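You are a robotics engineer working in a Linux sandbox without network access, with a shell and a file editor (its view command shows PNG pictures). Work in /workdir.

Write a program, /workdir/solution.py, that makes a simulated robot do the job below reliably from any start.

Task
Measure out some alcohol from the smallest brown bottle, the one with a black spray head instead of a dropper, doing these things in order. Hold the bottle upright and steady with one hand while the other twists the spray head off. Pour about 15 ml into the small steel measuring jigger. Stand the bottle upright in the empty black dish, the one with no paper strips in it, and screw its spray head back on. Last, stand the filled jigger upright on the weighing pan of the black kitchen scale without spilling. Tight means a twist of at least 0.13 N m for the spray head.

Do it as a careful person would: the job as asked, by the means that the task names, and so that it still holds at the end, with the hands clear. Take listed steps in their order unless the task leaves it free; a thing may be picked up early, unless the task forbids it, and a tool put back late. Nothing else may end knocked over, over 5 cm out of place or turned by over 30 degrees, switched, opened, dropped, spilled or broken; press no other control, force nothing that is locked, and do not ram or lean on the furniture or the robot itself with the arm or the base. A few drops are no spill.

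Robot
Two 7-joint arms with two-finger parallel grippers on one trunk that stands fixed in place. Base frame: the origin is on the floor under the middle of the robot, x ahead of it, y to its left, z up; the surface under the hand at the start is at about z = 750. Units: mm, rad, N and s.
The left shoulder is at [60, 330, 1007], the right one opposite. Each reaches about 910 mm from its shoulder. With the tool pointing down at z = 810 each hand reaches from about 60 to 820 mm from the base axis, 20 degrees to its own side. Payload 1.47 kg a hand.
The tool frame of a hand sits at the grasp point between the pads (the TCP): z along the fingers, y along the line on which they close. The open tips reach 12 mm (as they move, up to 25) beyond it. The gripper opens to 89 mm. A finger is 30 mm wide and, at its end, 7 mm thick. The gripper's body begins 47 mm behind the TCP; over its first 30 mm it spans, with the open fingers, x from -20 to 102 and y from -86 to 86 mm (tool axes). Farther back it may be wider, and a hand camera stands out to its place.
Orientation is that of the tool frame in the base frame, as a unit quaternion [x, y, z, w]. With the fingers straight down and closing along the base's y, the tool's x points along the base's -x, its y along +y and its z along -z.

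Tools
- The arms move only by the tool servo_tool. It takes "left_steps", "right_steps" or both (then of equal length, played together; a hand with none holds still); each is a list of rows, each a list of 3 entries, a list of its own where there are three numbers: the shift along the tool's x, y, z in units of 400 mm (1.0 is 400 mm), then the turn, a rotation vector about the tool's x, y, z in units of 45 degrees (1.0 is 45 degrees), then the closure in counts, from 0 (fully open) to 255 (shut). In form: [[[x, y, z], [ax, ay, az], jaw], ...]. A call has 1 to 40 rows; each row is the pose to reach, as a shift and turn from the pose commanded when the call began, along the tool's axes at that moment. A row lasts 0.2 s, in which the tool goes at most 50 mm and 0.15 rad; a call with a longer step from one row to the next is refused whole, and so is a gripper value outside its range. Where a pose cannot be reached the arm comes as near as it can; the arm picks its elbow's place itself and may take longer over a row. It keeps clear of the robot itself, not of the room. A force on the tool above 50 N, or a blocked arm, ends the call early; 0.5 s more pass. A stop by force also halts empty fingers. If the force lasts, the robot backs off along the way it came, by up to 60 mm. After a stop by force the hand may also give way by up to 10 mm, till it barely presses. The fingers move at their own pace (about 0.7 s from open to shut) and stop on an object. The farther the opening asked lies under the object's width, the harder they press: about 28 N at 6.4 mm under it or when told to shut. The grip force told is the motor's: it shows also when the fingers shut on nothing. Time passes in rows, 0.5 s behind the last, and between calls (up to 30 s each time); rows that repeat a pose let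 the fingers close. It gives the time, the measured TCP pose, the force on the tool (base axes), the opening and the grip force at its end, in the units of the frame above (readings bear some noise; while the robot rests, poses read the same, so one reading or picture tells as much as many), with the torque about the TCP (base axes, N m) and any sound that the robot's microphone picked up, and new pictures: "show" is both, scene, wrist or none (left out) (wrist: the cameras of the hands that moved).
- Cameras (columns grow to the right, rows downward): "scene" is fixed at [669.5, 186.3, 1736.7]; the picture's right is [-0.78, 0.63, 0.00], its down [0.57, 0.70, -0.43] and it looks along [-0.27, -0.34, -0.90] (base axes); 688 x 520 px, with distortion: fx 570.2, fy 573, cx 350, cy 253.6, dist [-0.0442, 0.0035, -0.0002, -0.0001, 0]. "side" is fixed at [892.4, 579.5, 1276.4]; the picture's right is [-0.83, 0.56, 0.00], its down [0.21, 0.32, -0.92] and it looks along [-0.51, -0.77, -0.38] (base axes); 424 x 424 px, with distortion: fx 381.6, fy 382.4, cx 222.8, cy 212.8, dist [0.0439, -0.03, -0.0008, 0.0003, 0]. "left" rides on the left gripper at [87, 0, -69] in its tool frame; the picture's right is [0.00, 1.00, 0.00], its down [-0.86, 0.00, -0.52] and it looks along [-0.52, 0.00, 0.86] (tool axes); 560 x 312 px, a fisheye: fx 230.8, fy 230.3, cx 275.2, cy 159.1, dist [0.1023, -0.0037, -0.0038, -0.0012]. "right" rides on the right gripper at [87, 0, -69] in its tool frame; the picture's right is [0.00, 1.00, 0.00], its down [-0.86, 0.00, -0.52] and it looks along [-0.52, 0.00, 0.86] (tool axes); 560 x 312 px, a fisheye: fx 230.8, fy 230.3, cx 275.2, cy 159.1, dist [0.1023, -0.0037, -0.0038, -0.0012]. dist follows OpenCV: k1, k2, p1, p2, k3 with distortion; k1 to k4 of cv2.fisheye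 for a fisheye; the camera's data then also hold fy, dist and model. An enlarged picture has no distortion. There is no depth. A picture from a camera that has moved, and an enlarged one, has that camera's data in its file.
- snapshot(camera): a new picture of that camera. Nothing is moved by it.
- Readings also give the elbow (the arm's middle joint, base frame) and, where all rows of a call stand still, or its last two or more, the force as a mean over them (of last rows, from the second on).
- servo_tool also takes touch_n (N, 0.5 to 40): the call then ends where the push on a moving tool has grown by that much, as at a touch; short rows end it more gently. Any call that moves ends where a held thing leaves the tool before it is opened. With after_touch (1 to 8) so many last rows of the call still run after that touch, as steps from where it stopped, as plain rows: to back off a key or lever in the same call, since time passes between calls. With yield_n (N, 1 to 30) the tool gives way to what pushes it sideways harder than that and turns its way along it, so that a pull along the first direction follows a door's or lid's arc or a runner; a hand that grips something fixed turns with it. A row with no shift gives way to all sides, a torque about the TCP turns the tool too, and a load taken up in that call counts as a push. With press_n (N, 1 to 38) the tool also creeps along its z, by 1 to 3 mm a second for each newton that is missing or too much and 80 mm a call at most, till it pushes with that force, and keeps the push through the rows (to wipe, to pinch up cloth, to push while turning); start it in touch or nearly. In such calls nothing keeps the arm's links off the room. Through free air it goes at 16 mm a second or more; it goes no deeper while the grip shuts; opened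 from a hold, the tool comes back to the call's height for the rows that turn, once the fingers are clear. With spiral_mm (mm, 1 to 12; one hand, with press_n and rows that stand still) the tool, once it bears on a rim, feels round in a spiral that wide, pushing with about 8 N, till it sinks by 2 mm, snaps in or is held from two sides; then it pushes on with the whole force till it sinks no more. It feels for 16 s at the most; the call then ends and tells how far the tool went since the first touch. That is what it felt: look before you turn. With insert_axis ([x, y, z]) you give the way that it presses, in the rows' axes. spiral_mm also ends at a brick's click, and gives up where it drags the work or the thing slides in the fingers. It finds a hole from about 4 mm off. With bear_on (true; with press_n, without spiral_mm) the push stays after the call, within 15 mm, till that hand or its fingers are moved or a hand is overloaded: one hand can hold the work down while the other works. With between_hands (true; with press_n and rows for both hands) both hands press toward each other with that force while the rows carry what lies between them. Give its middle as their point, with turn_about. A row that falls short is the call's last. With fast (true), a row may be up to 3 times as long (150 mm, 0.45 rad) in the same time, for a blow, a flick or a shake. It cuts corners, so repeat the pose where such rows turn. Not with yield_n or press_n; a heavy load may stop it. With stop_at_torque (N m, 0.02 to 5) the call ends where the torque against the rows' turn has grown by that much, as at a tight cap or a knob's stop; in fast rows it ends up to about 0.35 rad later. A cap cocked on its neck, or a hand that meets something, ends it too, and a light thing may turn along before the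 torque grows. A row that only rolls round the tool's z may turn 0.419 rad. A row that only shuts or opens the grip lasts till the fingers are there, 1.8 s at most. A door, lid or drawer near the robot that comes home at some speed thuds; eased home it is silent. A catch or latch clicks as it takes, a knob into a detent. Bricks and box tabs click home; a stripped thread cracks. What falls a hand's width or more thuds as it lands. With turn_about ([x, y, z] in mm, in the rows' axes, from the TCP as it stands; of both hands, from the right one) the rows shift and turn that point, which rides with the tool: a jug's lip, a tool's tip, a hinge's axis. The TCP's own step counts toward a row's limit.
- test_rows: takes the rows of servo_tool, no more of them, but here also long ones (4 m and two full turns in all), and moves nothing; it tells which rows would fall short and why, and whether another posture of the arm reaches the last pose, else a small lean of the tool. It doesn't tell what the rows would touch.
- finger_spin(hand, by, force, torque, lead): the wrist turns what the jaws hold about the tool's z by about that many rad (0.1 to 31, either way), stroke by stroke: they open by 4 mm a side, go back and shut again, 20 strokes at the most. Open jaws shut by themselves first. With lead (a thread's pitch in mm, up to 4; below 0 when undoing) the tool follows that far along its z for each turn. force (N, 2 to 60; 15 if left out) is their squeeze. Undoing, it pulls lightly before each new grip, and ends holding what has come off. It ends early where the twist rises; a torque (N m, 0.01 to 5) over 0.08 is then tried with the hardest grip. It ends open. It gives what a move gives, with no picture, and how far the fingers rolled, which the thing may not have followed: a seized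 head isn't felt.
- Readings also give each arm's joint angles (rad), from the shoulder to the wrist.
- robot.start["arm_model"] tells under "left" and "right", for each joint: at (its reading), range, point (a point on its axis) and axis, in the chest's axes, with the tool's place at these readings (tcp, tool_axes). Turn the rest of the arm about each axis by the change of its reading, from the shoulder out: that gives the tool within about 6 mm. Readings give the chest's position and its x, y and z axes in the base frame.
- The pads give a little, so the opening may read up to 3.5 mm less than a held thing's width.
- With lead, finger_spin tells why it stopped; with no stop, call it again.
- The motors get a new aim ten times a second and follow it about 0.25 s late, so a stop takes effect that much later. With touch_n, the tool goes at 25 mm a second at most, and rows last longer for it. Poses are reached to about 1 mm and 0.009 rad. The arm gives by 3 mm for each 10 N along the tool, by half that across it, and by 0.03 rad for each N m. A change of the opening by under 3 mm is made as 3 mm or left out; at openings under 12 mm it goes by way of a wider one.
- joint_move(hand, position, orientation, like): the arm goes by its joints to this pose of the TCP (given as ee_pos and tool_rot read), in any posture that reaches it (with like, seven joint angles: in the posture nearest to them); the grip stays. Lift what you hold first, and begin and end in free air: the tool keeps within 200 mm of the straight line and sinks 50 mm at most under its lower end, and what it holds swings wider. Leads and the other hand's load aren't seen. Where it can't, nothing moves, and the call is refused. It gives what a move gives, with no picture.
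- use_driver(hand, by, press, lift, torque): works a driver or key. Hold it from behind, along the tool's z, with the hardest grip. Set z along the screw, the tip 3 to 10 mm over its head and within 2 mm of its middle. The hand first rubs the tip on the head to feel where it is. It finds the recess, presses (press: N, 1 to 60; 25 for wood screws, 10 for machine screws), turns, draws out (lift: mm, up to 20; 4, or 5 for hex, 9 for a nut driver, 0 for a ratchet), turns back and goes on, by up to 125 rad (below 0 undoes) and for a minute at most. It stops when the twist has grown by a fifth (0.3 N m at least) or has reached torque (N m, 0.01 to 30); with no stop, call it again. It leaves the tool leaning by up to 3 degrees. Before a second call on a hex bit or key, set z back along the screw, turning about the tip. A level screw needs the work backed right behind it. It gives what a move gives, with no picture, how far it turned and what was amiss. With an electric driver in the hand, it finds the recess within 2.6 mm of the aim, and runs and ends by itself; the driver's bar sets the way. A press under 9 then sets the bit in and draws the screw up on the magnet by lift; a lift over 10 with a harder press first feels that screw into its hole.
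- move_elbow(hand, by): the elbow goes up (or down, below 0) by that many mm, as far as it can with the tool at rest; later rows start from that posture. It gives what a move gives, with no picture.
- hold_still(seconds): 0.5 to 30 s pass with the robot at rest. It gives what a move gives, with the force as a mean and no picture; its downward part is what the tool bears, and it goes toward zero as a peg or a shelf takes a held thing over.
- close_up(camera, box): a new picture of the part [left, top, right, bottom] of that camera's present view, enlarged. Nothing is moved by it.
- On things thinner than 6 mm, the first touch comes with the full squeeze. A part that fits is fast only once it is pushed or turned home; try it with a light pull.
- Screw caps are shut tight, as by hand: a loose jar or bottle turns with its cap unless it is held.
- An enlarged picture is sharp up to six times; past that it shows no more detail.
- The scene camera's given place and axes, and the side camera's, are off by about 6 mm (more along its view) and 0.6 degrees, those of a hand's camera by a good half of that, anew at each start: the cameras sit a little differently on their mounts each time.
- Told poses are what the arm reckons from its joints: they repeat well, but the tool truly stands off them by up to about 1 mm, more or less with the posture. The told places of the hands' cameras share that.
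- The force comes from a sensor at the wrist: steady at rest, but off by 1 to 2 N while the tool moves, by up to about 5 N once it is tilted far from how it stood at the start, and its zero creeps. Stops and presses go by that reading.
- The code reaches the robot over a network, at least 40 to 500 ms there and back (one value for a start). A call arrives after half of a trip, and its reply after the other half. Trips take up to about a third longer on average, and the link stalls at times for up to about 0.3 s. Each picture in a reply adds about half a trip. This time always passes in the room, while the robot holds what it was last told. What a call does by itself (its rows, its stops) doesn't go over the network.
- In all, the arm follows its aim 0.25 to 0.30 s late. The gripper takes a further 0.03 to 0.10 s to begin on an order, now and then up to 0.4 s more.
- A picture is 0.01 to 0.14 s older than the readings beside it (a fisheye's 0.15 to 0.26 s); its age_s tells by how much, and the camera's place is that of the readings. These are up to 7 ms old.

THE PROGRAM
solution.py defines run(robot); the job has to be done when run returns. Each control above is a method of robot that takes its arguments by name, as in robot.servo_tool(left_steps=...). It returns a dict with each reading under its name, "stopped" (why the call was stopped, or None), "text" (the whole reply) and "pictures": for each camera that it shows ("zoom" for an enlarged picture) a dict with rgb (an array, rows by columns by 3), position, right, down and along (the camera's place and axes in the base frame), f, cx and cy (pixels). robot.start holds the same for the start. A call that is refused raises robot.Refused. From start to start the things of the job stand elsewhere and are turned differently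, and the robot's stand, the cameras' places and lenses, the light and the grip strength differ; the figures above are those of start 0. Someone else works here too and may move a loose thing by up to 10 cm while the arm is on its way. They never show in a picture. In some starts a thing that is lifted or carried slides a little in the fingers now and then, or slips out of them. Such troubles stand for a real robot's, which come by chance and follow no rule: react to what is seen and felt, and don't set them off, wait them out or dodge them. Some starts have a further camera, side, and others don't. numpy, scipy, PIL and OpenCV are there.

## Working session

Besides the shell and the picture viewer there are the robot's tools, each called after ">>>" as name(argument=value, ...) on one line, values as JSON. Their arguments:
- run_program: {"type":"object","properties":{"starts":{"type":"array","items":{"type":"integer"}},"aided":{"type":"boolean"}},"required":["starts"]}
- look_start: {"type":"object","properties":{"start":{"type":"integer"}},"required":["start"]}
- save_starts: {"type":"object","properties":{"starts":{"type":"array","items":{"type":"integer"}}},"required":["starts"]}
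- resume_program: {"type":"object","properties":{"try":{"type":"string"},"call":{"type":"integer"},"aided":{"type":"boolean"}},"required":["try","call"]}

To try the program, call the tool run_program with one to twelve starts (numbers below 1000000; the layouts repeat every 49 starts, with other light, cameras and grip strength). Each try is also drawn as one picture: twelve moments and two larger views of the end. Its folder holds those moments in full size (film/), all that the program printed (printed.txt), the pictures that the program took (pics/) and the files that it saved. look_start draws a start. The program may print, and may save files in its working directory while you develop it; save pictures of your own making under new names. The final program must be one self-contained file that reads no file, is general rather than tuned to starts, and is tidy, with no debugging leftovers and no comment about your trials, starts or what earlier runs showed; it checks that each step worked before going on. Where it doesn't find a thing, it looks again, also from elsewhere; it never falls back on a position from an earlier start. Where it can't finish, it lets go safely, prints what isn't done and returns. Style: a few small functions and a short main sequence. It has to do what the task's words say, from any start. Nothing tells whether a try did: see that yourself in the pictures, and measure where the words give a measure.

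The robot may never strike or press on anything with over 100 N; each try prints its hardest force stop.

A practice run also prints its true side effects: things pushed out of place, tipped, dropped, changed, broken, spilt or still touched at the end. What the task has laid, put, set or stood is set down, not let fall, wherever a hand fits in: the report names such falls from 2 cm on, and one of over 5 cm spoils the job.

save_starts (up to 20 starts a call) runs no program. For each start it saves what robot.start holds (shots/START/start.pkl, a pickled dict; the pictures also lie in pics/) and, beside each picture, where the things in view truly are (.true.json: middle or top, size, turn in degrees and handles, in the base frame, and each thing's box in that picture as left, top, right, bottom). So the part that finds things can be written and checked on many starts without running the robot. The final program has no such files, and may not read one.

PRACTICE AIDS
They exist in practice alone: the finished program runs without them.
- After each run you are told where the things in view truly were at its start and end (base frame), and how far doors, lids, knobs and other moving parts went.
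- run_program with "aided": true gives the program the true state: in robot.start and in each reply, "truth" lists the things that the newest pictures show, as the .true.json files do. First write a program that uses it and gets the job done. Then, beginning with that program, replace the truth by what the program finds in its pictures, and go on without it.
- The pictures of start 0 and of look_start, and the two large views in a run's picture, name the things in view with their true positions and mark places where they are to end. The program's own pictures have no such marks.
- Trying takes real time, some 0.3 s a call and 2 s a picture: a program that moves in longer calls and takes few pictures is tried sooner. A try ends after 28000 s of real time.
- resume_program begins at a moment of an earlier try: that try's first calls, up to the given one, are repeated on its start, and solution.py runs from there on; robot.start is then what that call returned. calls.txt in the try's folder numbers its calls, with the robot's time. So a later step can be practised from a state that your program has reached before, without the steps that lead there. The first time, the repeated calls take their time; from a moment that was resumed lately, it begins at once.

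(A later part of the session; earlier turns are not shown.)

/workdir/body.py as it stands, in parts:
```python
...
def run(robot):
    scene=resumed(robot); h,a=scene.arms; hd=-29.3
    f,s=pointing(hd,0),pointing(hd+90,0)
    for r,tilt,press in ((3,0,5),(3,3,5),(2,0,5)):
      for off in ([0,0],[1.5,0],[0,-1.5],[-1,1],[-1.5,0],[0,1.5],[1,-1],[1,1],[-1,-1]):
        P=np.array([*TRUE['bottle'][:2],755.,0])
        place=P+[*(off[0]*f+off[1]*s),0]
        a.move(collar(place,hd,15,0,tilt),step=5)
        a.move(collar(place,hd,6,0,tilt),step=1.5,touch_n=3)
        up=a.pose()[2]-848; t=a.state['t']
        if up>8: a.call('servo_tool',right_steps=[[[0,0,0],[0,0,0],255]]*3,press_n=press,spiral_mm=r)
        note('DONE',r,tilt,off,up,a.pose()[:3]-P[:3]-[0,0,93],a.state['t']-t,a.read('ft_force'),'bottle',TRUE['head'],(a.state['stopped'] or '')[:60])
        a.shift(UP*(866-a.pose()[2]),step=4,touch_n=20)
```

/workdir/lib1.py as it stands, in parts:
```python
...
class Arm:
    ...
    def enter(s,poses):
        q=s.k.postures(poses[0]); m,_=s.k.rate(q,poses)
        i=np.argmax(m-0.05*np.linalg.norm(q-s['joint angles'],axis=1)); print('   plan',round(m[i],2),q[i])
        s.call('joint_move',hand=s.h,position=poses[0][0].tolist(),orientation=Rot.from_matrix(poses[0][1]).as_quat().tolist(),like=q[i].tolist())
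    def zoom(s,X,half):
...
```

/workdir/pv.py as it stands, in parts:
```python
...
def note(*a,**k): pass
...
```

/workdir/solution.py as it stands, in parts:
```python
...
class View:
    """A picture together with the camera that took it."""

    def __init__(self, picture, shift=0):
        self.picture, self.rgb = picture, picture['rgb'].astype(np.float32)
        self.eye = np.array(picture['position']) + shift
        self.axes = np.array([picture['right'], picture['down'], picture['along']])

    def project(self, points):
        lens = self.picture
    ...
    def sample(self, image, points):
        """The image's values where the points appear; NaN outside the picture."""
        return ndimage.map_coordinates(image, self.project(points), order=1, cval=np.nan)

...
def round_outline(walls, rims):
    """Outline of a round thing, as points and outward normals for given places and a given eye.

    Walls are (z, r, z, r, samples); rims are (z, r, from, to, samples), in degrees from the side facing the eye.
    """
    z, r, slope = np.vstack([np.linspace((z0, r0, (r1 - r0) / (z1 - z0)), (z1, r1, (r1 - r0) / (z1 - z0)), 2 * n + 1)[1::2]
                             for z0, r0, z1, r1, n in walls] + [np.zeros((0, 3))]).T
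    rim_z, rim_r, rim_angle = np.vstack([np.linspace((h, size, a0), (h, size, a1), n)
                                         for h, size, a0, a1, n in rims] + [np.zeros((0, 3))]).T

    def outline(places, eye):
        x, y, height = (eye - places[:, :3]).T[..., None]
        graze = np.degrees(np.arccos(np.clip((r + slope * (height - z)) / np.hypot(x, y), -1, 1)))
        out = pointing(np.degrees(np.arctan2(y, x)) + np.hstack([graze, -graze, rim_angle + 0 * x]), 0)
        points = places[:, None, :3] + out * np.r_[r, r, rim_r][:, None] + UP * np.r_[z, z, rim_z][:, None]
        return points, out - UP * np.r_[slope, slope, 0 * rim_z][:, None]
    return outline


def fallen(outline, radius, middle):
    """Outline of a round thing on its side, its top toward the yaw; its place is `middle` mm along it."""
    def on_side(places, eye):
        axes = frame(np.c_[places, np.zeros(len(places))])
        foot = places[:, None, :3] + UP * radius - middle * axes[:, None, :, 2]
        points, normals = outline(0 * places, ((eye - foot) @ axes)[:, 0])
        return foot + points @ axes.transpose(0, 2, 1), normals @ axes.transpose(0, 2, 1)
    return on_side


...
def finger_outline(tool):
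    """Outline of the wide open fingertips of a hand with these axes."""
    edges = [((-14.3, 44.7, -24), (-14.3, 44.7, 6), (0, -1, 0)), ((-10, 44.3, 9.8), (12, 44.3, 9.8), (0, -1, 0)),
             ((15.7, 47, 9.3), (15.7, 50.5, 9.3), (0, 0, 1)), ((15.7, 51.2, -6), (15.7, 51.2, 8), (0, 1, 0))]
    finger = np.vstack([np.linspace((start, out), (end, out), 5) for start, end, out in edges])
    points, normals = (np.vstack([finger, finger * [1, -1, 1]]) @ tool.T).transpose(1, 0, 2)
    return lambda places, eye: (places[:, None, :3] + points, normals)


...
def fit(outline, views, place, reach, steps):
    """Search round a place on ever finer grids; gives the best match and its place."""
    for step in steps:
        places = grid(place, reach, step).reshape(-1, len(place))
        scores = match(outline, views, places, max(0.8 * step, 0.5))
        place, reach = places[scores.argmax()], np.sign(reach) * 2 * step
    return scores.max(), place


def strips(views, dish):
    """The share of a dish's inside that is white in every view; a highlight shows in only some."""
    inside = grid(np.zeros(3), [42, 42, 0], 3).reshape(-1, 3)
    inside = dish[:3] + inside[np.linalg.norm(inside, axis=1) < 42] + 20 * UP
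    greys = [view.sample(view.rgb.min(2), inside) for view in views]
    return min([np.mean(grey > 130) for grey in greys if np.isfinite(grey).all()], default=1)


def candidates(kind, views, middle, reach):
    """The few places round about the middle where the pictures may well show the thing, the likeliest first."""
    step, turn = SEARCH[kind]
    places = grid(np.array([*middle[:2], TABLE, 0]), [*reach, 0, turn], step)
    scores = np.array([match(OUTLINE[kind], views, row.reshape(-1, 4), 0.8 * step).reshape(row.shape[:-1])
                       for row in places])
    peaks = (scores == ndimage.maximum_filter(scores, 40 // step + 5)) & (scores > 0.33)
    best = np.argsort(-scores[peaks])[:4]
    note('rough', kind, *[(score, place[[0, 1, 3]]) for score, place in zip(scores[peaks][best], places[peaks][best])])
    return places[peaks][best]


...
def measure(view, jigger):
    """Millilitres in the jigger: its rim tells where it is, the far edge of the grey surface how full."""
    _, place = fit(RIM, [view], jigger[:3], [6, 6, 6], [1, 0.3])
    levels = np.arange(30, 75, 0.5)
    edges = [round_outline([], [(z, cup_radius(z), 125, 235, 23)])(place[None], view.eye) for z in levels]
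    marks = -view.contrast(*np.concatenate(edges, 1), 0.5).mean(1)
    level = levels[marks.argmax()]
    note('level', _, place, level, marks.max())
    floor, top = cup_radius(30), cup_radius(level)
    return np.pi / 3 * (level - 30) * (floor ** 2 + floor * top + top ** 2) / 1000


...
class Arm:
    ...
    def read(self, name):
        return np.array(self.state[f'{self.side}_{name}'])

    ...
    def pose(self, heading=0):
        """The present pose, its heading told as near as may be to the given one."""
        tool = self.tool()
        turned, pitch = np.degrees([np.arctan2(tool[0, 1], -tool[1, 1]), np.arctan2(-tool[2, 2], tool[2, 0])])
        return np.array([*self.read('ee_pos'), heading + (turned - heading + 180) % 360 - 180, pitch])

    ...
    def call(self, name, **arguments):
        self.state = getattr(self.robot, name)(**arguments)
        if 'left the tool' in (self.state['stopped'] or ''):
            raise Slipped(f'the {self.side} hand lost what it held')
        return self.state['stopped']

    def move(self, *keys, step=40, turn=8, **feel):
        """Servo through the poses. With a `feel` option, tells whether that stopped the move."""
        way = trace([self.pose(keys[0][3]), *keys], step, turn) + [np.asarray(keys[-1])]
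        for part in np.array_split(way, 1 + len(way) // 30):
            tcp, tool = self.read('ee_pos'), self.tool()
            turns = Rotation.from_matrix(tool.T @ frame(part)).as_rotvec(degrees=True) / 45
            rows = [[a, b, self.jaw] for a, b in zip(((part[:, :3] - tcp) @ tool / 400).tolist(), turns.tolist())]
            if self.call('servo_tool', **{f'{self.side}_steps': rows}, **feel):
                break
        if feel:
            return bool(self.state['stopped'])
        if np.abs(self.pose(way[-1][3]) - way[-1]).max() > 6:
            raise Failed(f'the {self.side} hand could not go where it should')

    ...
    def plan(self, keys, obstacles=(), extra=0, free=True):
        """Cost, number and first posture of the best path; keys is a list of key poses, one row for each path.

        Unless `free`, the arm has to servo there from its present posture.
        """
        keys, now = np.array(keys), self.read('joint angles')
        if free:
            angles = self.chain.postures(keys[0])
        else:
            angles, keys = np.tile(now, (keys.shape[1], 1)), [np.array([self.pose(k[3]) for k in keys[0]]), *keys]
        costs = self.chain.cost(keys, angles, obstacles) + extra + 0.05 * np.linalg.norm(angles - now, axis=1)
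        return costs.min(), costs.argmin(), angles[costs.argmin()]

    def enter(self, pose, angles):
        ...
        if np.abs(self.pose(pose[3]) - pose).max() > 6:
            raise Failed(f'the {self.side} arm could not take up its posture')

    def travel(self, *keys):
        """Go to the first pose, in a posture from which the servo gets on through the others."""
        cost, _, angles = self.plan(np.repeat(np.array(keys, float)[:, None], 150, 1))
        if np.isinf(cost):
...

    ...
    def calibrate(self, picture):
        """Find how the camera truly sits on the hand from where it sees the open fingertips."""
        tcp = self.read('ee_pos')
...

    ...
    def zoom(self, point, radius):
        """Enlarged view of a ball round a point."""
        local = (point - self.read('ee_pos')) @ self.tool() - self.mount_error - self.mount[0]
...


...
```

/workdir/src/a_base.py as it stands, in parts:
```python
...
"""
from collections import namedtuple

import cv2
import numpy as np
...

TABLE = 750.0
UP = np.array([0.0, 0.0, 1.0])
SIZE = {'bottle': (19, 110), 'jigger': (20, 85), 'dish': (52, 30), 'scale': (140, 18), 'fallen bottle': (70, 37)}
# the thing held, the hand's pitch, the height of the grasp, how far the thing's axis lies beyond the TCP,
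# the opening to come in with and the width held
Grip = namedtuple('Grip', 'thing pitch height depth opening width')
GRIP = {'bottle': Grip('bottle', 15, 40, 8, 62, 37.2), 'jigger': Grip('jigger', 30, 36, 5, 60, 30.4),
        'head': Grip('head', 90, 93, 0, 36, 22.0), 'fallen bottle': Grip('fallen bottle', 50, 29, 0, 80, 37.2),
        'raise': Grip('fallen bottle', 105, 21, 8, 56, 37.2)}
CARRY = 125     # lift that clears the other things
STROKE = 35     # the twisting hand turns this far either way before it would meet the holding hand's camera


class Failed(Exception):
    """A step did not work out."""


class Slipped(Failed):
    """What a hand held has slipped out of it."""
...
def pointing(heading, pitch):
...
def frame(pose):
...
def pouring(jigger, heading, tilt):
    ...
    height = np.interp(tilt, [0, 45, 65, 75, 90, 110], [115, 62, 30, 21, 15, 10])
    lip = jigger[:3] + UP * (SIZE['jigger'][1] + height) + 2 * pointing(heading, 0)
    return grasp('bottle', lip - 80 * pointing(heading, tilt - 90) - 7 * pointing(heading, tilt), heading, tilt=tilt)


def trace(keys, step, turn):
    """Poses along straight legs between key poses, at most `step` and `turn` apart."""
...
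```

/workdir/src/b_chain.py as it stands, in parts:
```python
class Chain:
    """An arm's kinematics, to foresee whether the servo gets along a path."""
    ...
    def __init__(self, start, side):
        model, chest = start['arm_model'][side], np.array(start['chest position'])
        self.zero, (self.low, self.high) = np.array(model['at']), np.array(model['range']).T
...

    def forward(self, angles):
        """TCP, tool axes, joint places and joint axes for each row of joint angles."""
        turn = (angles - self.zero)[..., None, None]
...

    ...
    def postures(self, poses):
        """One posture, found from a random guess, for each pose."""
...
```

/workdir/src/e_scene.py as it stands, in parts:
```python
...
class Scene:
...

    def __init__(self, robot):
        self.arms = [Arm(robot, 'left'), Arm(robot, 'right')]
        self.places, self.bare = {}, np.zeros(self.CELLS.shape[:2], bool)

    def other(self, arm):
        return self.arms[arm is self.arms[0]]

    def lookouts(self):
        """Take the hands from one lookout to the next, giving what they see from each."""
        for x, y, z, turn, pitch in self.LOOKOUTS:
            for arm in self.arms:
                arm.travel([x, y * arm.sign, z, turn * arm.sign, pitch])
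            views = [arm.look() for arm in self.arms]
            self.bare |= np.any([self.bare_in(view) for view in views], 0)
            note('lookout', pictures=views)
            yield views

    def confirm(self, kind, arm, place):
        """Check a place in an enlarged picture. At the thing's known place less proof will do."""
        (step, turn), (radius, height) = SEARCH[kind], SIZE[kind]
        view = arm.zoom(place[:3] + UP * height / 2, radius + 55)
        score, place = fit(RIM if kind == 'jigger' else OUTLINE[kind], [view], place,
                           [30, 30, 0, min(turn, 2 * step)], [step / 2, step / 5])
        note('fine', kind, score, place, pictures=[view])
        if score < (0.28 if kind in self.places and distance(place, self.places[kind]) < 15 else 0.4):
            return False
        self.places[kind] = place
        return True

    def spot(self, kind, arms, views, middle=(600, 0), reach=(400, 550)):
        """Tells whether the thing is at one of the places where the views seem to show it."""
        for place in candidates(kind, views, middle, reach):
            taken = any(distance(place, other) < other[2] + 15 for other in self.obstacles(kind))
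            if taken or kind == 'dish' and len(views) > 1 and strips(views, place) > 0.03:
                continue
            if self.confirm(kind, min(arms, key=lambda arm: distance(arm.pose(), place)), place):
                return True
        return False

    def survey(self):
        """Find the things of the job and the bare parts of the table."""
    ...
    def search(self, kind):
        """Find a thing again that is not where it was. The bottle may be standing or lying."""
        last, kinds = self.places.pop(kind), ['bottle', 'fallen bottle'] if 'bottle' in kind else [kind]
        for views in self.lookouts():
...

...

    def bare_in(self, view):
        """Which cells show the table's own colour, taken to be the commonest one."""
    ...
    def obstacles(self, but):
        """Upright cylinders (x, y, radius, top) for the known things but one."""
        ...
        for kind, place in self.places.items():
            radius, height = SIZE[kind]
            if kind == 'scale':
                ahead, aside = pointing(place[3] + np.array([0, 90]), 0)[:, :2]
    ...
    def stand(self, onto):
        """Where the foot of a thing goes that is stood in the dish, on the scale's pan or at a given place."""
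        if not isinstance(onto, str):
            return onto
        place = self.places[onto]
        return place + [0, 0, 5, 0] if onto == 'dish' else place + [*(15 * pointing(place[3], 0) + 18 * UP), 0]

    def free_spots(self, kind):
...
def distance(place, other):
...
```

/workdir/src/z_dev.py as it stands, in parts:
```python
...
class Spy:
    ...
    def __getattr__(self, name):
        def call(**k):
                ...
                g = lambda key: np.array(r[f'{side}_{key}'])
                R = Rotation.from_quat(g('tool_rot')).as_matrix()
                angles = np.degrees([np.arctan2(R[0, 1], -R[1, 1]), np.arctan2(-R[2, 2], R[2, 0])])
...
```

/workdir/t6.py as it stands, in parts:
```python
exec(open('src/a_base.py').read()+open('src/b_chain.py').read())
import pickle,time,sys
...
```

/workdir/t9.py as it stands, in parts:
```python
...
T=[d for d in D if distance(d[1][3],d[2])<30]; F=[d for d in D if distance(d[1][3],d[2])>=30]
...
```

```bash
cd /workdir && python - <<'E'
import re
s=open('src/a_base.py').read()
a=s.index("TABLE = 750.0"); b=s.index("CARRY = 125")
s=s[:a]+'''TABLE = 750.0
UP = np.array([0.0, 0.0, 1.0])
# the thing held, the hand's pitch, the height of the grasp, how far the thing's axis lies beyond the TCP,
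# the opening to come in with and the width held
Grip = namedtuple('Grip', 'thing pitch height depth opening width')
GRIP = {'bottle': Grip('bottle', 15, 40, 8, 62, 37.2),
        'jigger': Grip('jigger', 30, 36, 5, 60, 30.4),
        'head': Grip('head', 15, 85, 15, 50, 22),
        'twist': Grip('head', 90, 93, 0, 36, 22),
        'fallen bottle': Grip('fallen bottle', 50, 29, 0, 80, 37.2),
        'fallen jigger': Grip('fallen jigger', 50, 29, 0, 80, 30.4),
        'fallen head': Grip('fallen head', 50, 29, 0, 60, 22),
        'raise bottle': Grip('fallen bottle', 105, 21, 8, 56, 37.2),
        'raise jigger': Grip('fallen jigger', 120, 25, 5, 56, 30.4),
        'raise head': Grip('fallen head', 105, 13, 15, 44, 22)}
'''+s[b:]
s=s.replace("lip = jigger[:3] + UP * (SIZE['jigger'][1] + height)","lip = jigger[:3] + UP * (85 + height)")
s=s.replace("from collections import namedtuple\n","from collections import namedtuple\nfrom contextlib import suppress\n")
open('src/a_base.py','w').write(s)
E
cat > src/c_vision.py <<'E'
# ---------------------------------------------------------------- seeing

BLUE, SALMON = np.array([0, 0, 1.0]), np.array([2.5, -2, 0])


class View:
    """A picture together with the camera that took it."""

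    def __init__(self, picture, shift=0):
        self.picture, self.rgb = picture, picture['rgb'].astype(np.float32)
        self.eye = np.array(picture['position']) + shift
        self.axes = np.array([picture['right'], picture['down'], picture['along']])

    def project(self, points):
        lens = self.picture
        x, y, z = np.moveaxis((points - self.eye) @ self.axes.T, -1, 0)
        off = np.hypot(x, y) + 1e-9
        angle = np.minimum(np.arctan2(off, z), 1.5)
        fisheye = lens.get('model') == 'fisheye'
        scale = (angle * np.polyval([*lens['dist'][::-1], 1], angle ** 2) if fisheye else np.tan(angle)) / off
        return lens['cy'] + lens.get('fy', lens['f']) * scale * y, lens['cx'] + lens['f'] * scale * x

    def sample(self, image, points):
        """The image's values where the points appear; NaN outside the picture."""
        return ndimage.map_coordinates(image, self.project(points), order=1, cval=np.nan)

    def contrast(self, points, normals, gap, tint):
        """From -1 to 1: how much more of the tint there is `gap` mm along each normal than against it."""
        rays = points - self.eye
        far = np.linalg.norm(rays, axis=-1, keepdims=True)
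        seen = (normals ** 2).sum(-1, keepdims=True) - ((normals * rays).sum(-1, keepdims=True) / far) ** 2
        across = gap * normals / np.sqrt(np.maximum(seen, 0.1))
        blur = max(0.5, 0.4 * gap * self.picture['f'] / np.median(far))
        tone = np.log(cv2.GaussianBlur(self.rgb, (0, 0), blur) + 20) @ tint
        return np.tanh((self.sample(tone, points + across) - self.sample(tone, points - across)) / 0.6)


def round_outline(walls, rims):
    """Outline of a round thing, as points and outward normals for given places and a given eye.

    Walls are (z, r, z, r, samples). Rims are (z, r, from, to, samples), in degrees from the side that faces
    an eye above them.
    """
    z, r, slope = np.vstack([np.linspace((z0, r0, (r1 - r0) / (z1 - z0)), (z1, r1, (r1 - r0) / (z1 - z0)), 2 * n + 1)[1::2]
                             for z0, r0, z1, r1, n in walls] + [np.zeros((0, 3))]).T
    rim_z, rim_r, rim_angle = np.vstack([np.linspace((h, size, a0), (h, size, a1), n)
                                         for h, size, a0, a1, n in rims] + [np.zeros((0, 3))]).T

    def outline(places, eye):
        x, y, height = (eye - places[:, :3]).T[..., None]
        graze = np.degrees(np.arccos(np.clip((r + slope * (height - z)) / np.hypot(x, y), -1, 1)))
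        angles = np.hstack([graze, -graze, rim_angle + 180 * (height < rim_z)])
        out = pointing(np.degrees(np.arctan2(y, x)) + angles, 0)
        points = places[:, None, :3] + out * np.r_[r, r, rim_r][:, None] + UP * np.r_[z, z, rim_z][:, None]
        return points, out - UP * np.r_[slope, slope, 0.5 * np.cos(np.radians(rim_angle))][:, None]
    return outline


def fallen(outline, radius, middle):
    """Outline of a round thing on its side, its top toward the yaw; its place is `middle` mm along it."""
    def on_side(places, eye):
        axes = frame(np.c_[places, np.zeros(len(places))])
        foot = places[:, None, :3] + UP * radius - middle * axes[:, None, :, 2]
        points, normals = outline(0 * places, ((eye - foot) @ axes)[:, 0])
        return foot + points @ axes.transpose(0, 2, 1), normals @ axes.transpose(0, 2, 1)
    return on_side


def scale_outline(places, eye):
    side, along = np.repeat([0, 90, 180, 270], 5), np.tile(np.linspace(-0.8, 0.8, 5), 4)[:, None]
    out, reach = pointing(places[:, 3:] + side, 0), np.where(side % 180, 85, 110)[:, None]
    points = places[:, None, :3] + out * reach + np.cross(UP, out) * along * (195 - reach)
    points[..., 2] += np.where(((eye - points) * out).sum(-1) > 0, 4, 18)
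    return points, out


def finger_outline(tool):
    """Outline of the wide open fingertips of a hand with these axes."""
    edges = [((-14.3, 44.7, -24), (-14.3, 44.7, 6), (0, -1, 0)), ((-10, 44.3, 9.8), (12, 44.3, 9.8), (0, -1, 0)),
             ((15.7, 47, 9.3), (15.7, 50.5, 9.3), (0, 0, 1)), ((15.7, 51.2, -6), (15.7, 51.2, 8), (0, 1, 0))]
    finger = np.vstack([np.linspace((start, out), (end, out), 5) for start, end, out in edges])
    points, normals = (np.vstack([finger, finger * [1, -1, 1]]) @ tool.T).transpose(1, 0, 2)
    return lambda places, eye: (places[:, None, :3] + points, normals)


BOTTLE = round_outline([(3, 18.6, 56, 18.6, 5), (70, 11, 82, 11, 1), (94, 6.9, 110, 6.9, 2)],
                       [(1, 18, -60, 60, 5), (112.5, 6.7, 130, 230, 3), (57, 18, 105, 125, 2), (57, 18, 235, 255, 2)])
JIGGER = round_outline([(0, 19.7, 32, 12.5, 1), (32, 12.5, 70, 17.6, 1)], [(0, 19.7, -40, 40, 3), (85, 19.3, 0, 330, 12)])
CONES = round_outline([(0, 19.7, 32, 12.5, 3), (32, 12.5, 85, 19.7, 5)], [(0, 19.7, -50, 50, 3), (85, 19.7, 130, 230, 3)])
HEAD = round_outline([(66, 10.7, 82, 10.7, 3), (94, 6.9, 112, 6.9, 3)], [(66, 10.7, -50, 50, 3), (112.5, 6.7, 140, 220, 2)])
DISH = round_outline([(5, 49, 30, 51.5, 1)], [(30, 51.5, 90, 270, 9), (2, 48, -50, 50, 5)])
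NECK = round_outline([], [(80, 9, 105, 255, 21)])
RIM = round_outline([], [(85, 19.0, -130, 130, 24)])
# a thing's size, the tint that it has less of than the table, its outlines from afar and from near by, the steps
# of the search, how far it is turned either way before it looks the same, and the match that proves it
Shape = namedtuple('Shape', 'radius height tint rough fine steps turn proof')
SHAPE = {'bottle': Shape(19, 110, BLUE, BOTTLE, BOTTLE, (4, 2, 0.8), 0, 0.4),
         'jigger': Shape(20, 85, BLUE, JIGGER, RIM, (4, 1, 0.4), 0, 0.46),
         'dish': Shape(52, 30, BLUE, DISH, DISH, (6, 3, 1.2), 0, 0.4),
         'scale': Shape(140, 18, BLUE, scale_outline, scale_outline, (12, 6, 2.4), 90, 0.4),
         'fallen bottle': Shape(70, 37, BLUE, *[fallen(BOTTLE, 18.3, 40)] * 2, (6, 3, 1.2), 180, 0.45),
         'fallen jigger': Shape(52, 40, SALMON, *[fallen(CONES, 19.7, 36)] * 2, (6, 3, 1.2), 180, 0.45),
         'fallen head': Shape(40, 22, BLUE, *[fallen(HEAD, 10, 85)] * 2, (4, 2, 0.8), 180, 0.45)}


def grid(middle, reach, step):
    spans = [np.arange(-(size // step), size // step + 1) * step for size in reach]
    return middle + np.stack(np.meshgrid(*spans, indexing='ij'), -1)


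def match(outline, views, places, step, tint):
    """How well a thing with this outline explains the pictures (1 at best), for each place of a grid."""
    scores = []
    for part in np.array_split(places.reshape(-1, places.shape[-1]), 1 + places.size // 40000):
        marks = [view.contrast(*outline(part, view.eye), max(0.8 * step, 0.5), tint) for view in views]
        scores.append(np.nansum(marks, (0, 2)) / np.maximum(np.isfinite(marks).sum((0, 2)), marks[0].shape[1]))
    return np.concatenate(scores).reshape(places.shape[:-1])


def fit(outline, view, place, reach, steps, tint=BLUE):
    """Search round a place on ever finer grids; gives the best match and its place."""
    for step in steps:
        places = grid(place, reach, step).reshape(-1, len(place))
        scores = match(outline, [view], places, step, tint)
        place, reach = places[scores.argmax()], np.sign(reach) * 2 * step
    return scores.max(), place


def strips(views, dish):
    """The share of a dish's inside that is white in every view; a highlight shows in only some."""
    inside = grid(np.zeros(3), [42, 42, 0], 3).reshape(-1, 3)
    inside = dish[:3] + inside[np.linalg.norm(inside, axis=1) < 42] + 20 * UP
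    greys = [view.sample(view.rgb.min(2), inside) for view in views]
    return min([np.mean(grey > 130) for grey in greys if np.isfinite(grey).all()], default=1)


def candidates(kind, views, middle, reach):
    """The few places round about the middle where the pictures may well show the thing, the likeliest first."""
    shape = SHAPE[kind]
    places = grid(np.array([*middle[:2], TABLE, 0]), [*reach, 0, shape.turn], shape.steps[0])
    scores = match(shape.rough, views, places, shape.steps[0], shape.tint)
    around = ndimage.maximum_filter(scores.max(3, keepdims=True), 40 // shape.steps[0] + 5)
    peaks = (scores == around) & (scores > 0.33)
    best = np.argsort(-scores[peaks])[:5]
    note('rough', kind, *[(score, place[[0, 1, 3]]) for score, place in zip(scores[peaks][best], places[peaks][best])], pictures=views)
    return places[peaks][best]


def cup_radius(height):
    return 11.7 + (height - 30) * 7.5 / 55


def measure(view, jigger):
    """Millilitres in the jigger: its rim tells where it is, the far edge of the grey surface how full."""
    _, place = fit(RIM, view, jigger[:3], [6, 6, 6], [1, 0.3])
    levels = np.arange(30, 75, 0.5)
    edges = [round_outline([], [(z, cup_radius(z), 125, 235, 23)])(place[None], view.eye) for z in levels]
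    marks = -view.contrast(*np.concatenate(edges, 1), 0.5, BLUE).mean(1)
    level = levels[marks.argmax()]
    note('level', _, place, level, marks.max(), pictures=[view])
    floor, top = cup_radius(30), cup_radius(level)
    return np.pi / 3 * (level - 30) * (floor ** 2 + floor * top + top ** 2) / 1000


E
cat > src/d_arm.py <<'E'
# ---------------------------------------------------------------- one arm

class Arm:
    def __init__(self, robot, side, readings):
        self.robot, self.side, self.readings, self.jaw = robot, side, readings, 0
        self.sign, self.chain = (1 if side == 'left' else -1), Chain(robot.start, side)
        self.first = View(robot.start['pictures'][side])
        self.mount = (self.first.eye - self.read('ee_pos')) @ self.tool(), self.first.axes @ self.tool()
        self.trust, self.mount_error = 0, np.zeros(3)
        self.calibrate(self.first.picture)

    def read(self, name):
        return np.array(self.readings[f'{self.side}_{name}'])

    def tool(self):
        return Rotation.from_quat(self.read('tool_rot')).as_matrix()

    def pose(self, heading=0):
        """The present pose, its heading told as near as may be to the given one."""
        tool = self.tool()
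        turned, pitch = np.degrees([np.arctan2(tool[0, 1], -tool[1, 1]), np.arctan2(-tool[2, 2], tool[2, 0])])
        return np.array([*self.read('ee_pos'), heading + (turned - heading + 180) % 360 - 180, pitch])

    def bearing(self, place):
        x, y = place[:2] - self.chain.points[0, :2]
        return np.degrees(np.arctan2(y, x))

    def call(self, name, **arguments):
        """Make a call that moves the arm; tells what stopped it."""
        self.readings.update(getattr(self.robot, name)(**arguments))
        stopped = self.readings['stopped'] or ''
        if LOSS in stopped and f'{self.side} hand' in stopped:
            raise Slipped(f'the {self.side} hand lost what it held')
        return stopped

    def move(self, *keys, step=40, turn=8, **feel):
        """Servo through the poses. With a `feel` option, tells whether that stopped the move."""
        goal = np.asarray(keys[-1])
        way, stopped = np.array(trace([self.pose(keys[0][3]), *keys], step, turn) + [goal]), ''
        while len(way) and not stopped:
            tcp, tool, done = self.read('ee_pos'), self.tool(), 40 if len(way) <= 40 else 30
            turns = Rotation.from_matrix(tool.T @ frame(way[:done])).as_rotvec(degrees=True) / 45
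            rows = [[a, b, self.jaw] for a, b in zip(((way[:done, :3] - tcp) @ tool / 400).tolist(), turns.tolist())]
            stopped = self.call('servo_tool', **{f'{self.side}_steps': rows}, **feel)
            if LOSS in stopped:  # that of the other hand, so this one goes on
                stopped, done = '', np.abs(way - self.pose(way[0, 3])).sum(1).argmin()
            way = way[done:]
        if not feel and np.abs(self.pose(goal[3]) - goal).max() > 6:
            raise Failed(f'the {self.side} hand could not go where it should')
        return bool(stopped)

    def shift(self, offset, **options):
        return self.move(self.pose() + [*offset, 0, 0], **options)

    def stay(self, **feel):
        if LOSS in self.call('servo_tool', **{f'{self.side}_steps': [[[0, 0, 0], [0, 0, 0], self.jaw]] * 2}, **feel):
            self.stay(**feel)

    def grip(self, opening):
        self.jaw = float(np.clip(255 * (1 - opening / 88.8), 0, 255))
        self.stay()

    def holds(self, grip):
        return self.jaw == 255 and abs(self.read('opening') - GRIP[grip].width) < 3

    def plan(self, keys, obstacles=(), extra=0, free=True):
        """Cost, number and first posture of the best path; keys is a list of key poses, one row for each path.

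        Unless `free`, the arm has to servo there from its present posture.
        """
        keys, now = np.array(keys), self.read('joint angles')
        if free:
            angles = self.chain.postures(keys[0])
        else:
            angles, keys = np.tile(now, (keys.shape[1], 1)), [np.array([self.pose(k[3]) for k in keys[0]]), *keys]
        costs = self.chain.cost(keys, angles, obstacles) + extra + 0.05 * np.linalg.norm(angles - now, axis=1)
        return costs.min(), costs.argmin(), angles[costs.argmin()]

    def enter(self, pose, angles):
        quaternion = Rotation.from_matrix(frame(pose)).as_quat()
        self.call('joint_move', hand=self.side, position=pose[:3].tolist(), orientation=quaternion.tolist(),
                  like=angles.tolist())
        if np.abs(self.pose(pose[3]) - pose).max() > 6:
            raise Failed(f'the {self.side} arm could not take up its posture')

    def travel(self, *keys):
        """Go to the first pose, in a posture from which the servo gets on through the others."""
        cost, _, angles = self.plan(np.repeat(np.array(keys, float)[:, None], 150, 1))
        if np.isinf(cost):
            raise Failed(f'out of the {self.side} arm\'s reach')
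        self.enter(np.array(keys[0], float), angles)

    def park(self):
        home = np.array([400, 520 * self.sign, 1100, -40 * self.sign, 65])
        if np.abs(self.pose() - home).max() > 6:
            self.travel(home)

    def overlook(self, point):
        """Bring the camera over a point of the table, if the arm reaches; a load is kept as it is held."""
        loaded = self.jaw == 255
        heading, pitch = self.pose()[3:] if loaded else (self.bearing(point), 35)
        pose = np.array([*(point[:3] + 230 * UP - 140 * pointing(heading, 0)), heading, pitch])
        cost, _, angles = self.plan([[pose] * 50], free=not loaded)
        if np.isfinite(cost):
            self.move(pose, step=25) if loaded else self.enter(pose, angles)
        return np.isfinite(cost)

    def calibrate(self, picture):
        """Find how the camera truly sits on the hand from where it sees the open fingertips."""
        tcp = self.read('ee_pos')
        score, seen = fit(finger_outline(self.tool()), View(picture), tcp, [12, 12, 12], [1.5, 0.6, 0.2])
        if score > self.trust:
            self.trust, self.mount_error = score, (tcp - seen) @ self.tool()

    def look(self):
        picture = self.robot.snapshot(camera=self.side)['pictures'][self.side]
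        if self.trust < 0.7 and self.jaw == 0:
            self.calibrate(picture)
        return View(picture, self.tool() @ self.mount_error)

    def zoom(self, point, radius):
        """Enlarged view of a ball round a point."""
        local = (point - self.read('ee_pos')) @ self.tool() - self.mount_error - self.mount[0]
        middle = np.array(self.first.project(self.first.eye + self.mount[1] @ local @ self.first.axes))
        half = int(np.clip(self.first.picture['f'] * radius / np.linalg.norm(local), 40, 150))
        row, column = np.clip(middle, half, np.array(self.first.rgb.shape[:2]) - half).astype(int).tolist()
        reply = self.robot.close_up(camera=self.side, box=[column - half, row - half, column + half, row + half])
        return View(reply['pictures']['zoom'], self.tool() @ self.mount_error)


E
python - <<'E'
s=open('/workdir/src/a_base.py').read()
s=s.replace("\n\n\nclass Failed","\nLOSS = 'the held thing left the tool'\n\n\nclass Failed",1)
open('/workdir/src/a_base.py','w').write(s)
s=open('/workdir/src/e_scene.py').read()
a=s.index("    def __init__"); b=s.index("    def bare_in")
s=s[:a]+'''    def __init__(self, robot):
        readings = dict(robot.start)
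        self.arms = [Arm(robot, 'left', readings), Arm(robot, 'right', readings)]
        self.places, self.bare = {}, np.zeros(self.CELLS.shape[:2], bool)

    def other(self, arm):
        return self.arms[arm is self.arms[0]]

    def confirm(self, arm, kind, place, proof):
        """Look for a thing about a place in an enlarged picture, and note where it is."""
        shape = SHAPE[kind]
        view = arm.zoom(place[:3] + UP * shape.height / 2, shape.radius + 55)
        score, seen = fit(shape.fine, view, place, [30, 30, 0, shape.turn], shape.steps[1:], shape.tint)
        note('fine', kind, score, seen, pictures=[view])
        there = score > (proof if distance(seen, place) < 15 else shape.proof)
        if there:
            self.places[kind] = seen
        return there

    def sight(self, arm, kind):
        """Tells whether a thing is about where it was; for that, less proof will do."""
        return self.confirm(arm, kind, self.places[kind], 0.7 * SHAPE[kind].proof)

    def spot(self, arms, kind, views, middle, reach):
        """Tells whether the thing is at one of the places where the views seem to show it."""
        for place in candidates(kind, views, middle, reach):
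            taken = any(distance(place, other) < other[2] for other in self.obstacles(kind))
            if taken or kind == 'dish' and strips(views, place) > (0.03 if len(views) > 1 else 0.15):
                continue
            if self.confirm(min(arms, key=lambda arm: distance(arm.pose(), place)), kind, place, SHAPE[kind].proof):
                return True
        return False

    def survey(self):
        """Find the things of the job and the bare parts of the table."""
        missing = ['scale', 'dish', 'bottle', 'jigger']
        for number, (x, y, z, turn, pitch) in enumerate(self.LOOKOUTS):
            for arm in self.arms:
                arm.travel([x, y * arm.sign, z, turn * arm.sign, pitch])
            views = [arm.look() for arm in self.arms]
            self.bare |= np.any([self.bare_in(view) for view in views], 0)
            note('lookout', pictures=views)
            missing = [kind for kind in missing if not self.spot(self.arms, kind, views, (600, 0), (400, 550))]
            if number and not missing:
                return
        raise Failed(f'cannot find the {missing[0]}')

    def search(self, arm, kind, last):
        """Find a thing again, standing or lying, from ever farther round its last place."""
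        name = kind.split()[-1]
        kinds = [kind for kind in (name, 'fallen ' + name) if kind in SHAPE]
        self.places.pop(kind, None)
        points = grid(np.array([*last[:2], TABLE]), [130, 260, 0], 130).reshape(-1, 3)
        for point in sorted(points, key=lambda point: distance(point, last)):
            if arm.overlook(point):
                views = [arm.look()]
                if any(self.spot([arm], kind, views, point, (140, 140)) for kind in kinds):
                    return
        raise Failed(f'cannot find the {name} again')

'''+s[b:]
s=s.replace("radius, height = SIZE[kind]\n            if kind == 'scale'","radius, height = SHAPE[kind][:2]\n            if kind == 'scale'")
s=s.replace('''        """Where the foot of a thing goes that is stood in the dish, on the scale's pan or at a given place."""
        if not isinstance(onto, str):
            return onto
        place = self.places[onto]
        return place + [0, 0, 5, 0] if onto == 'dish' else place + [*(15 * pointing(place[3], 0) + 18 * UP), 0]
''','''        """Where the foot of a thing goes that is put in the dish, on the scale's pan, on the bottle or at a place."""
        if not isinstance(onto, str):
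            return onto
        place, (ahead, up) = self.places[onto], {'dish': (0, 5), 'scale': (15, 18), 'bottle': (0, 0)}[onto]
        return place + [*(ahead * pointing(place[3], 0) + up * UP), 0]
''')
open('/workdir/src/e_scene.py','w').write(s)
E
```

```text
(no output)
```

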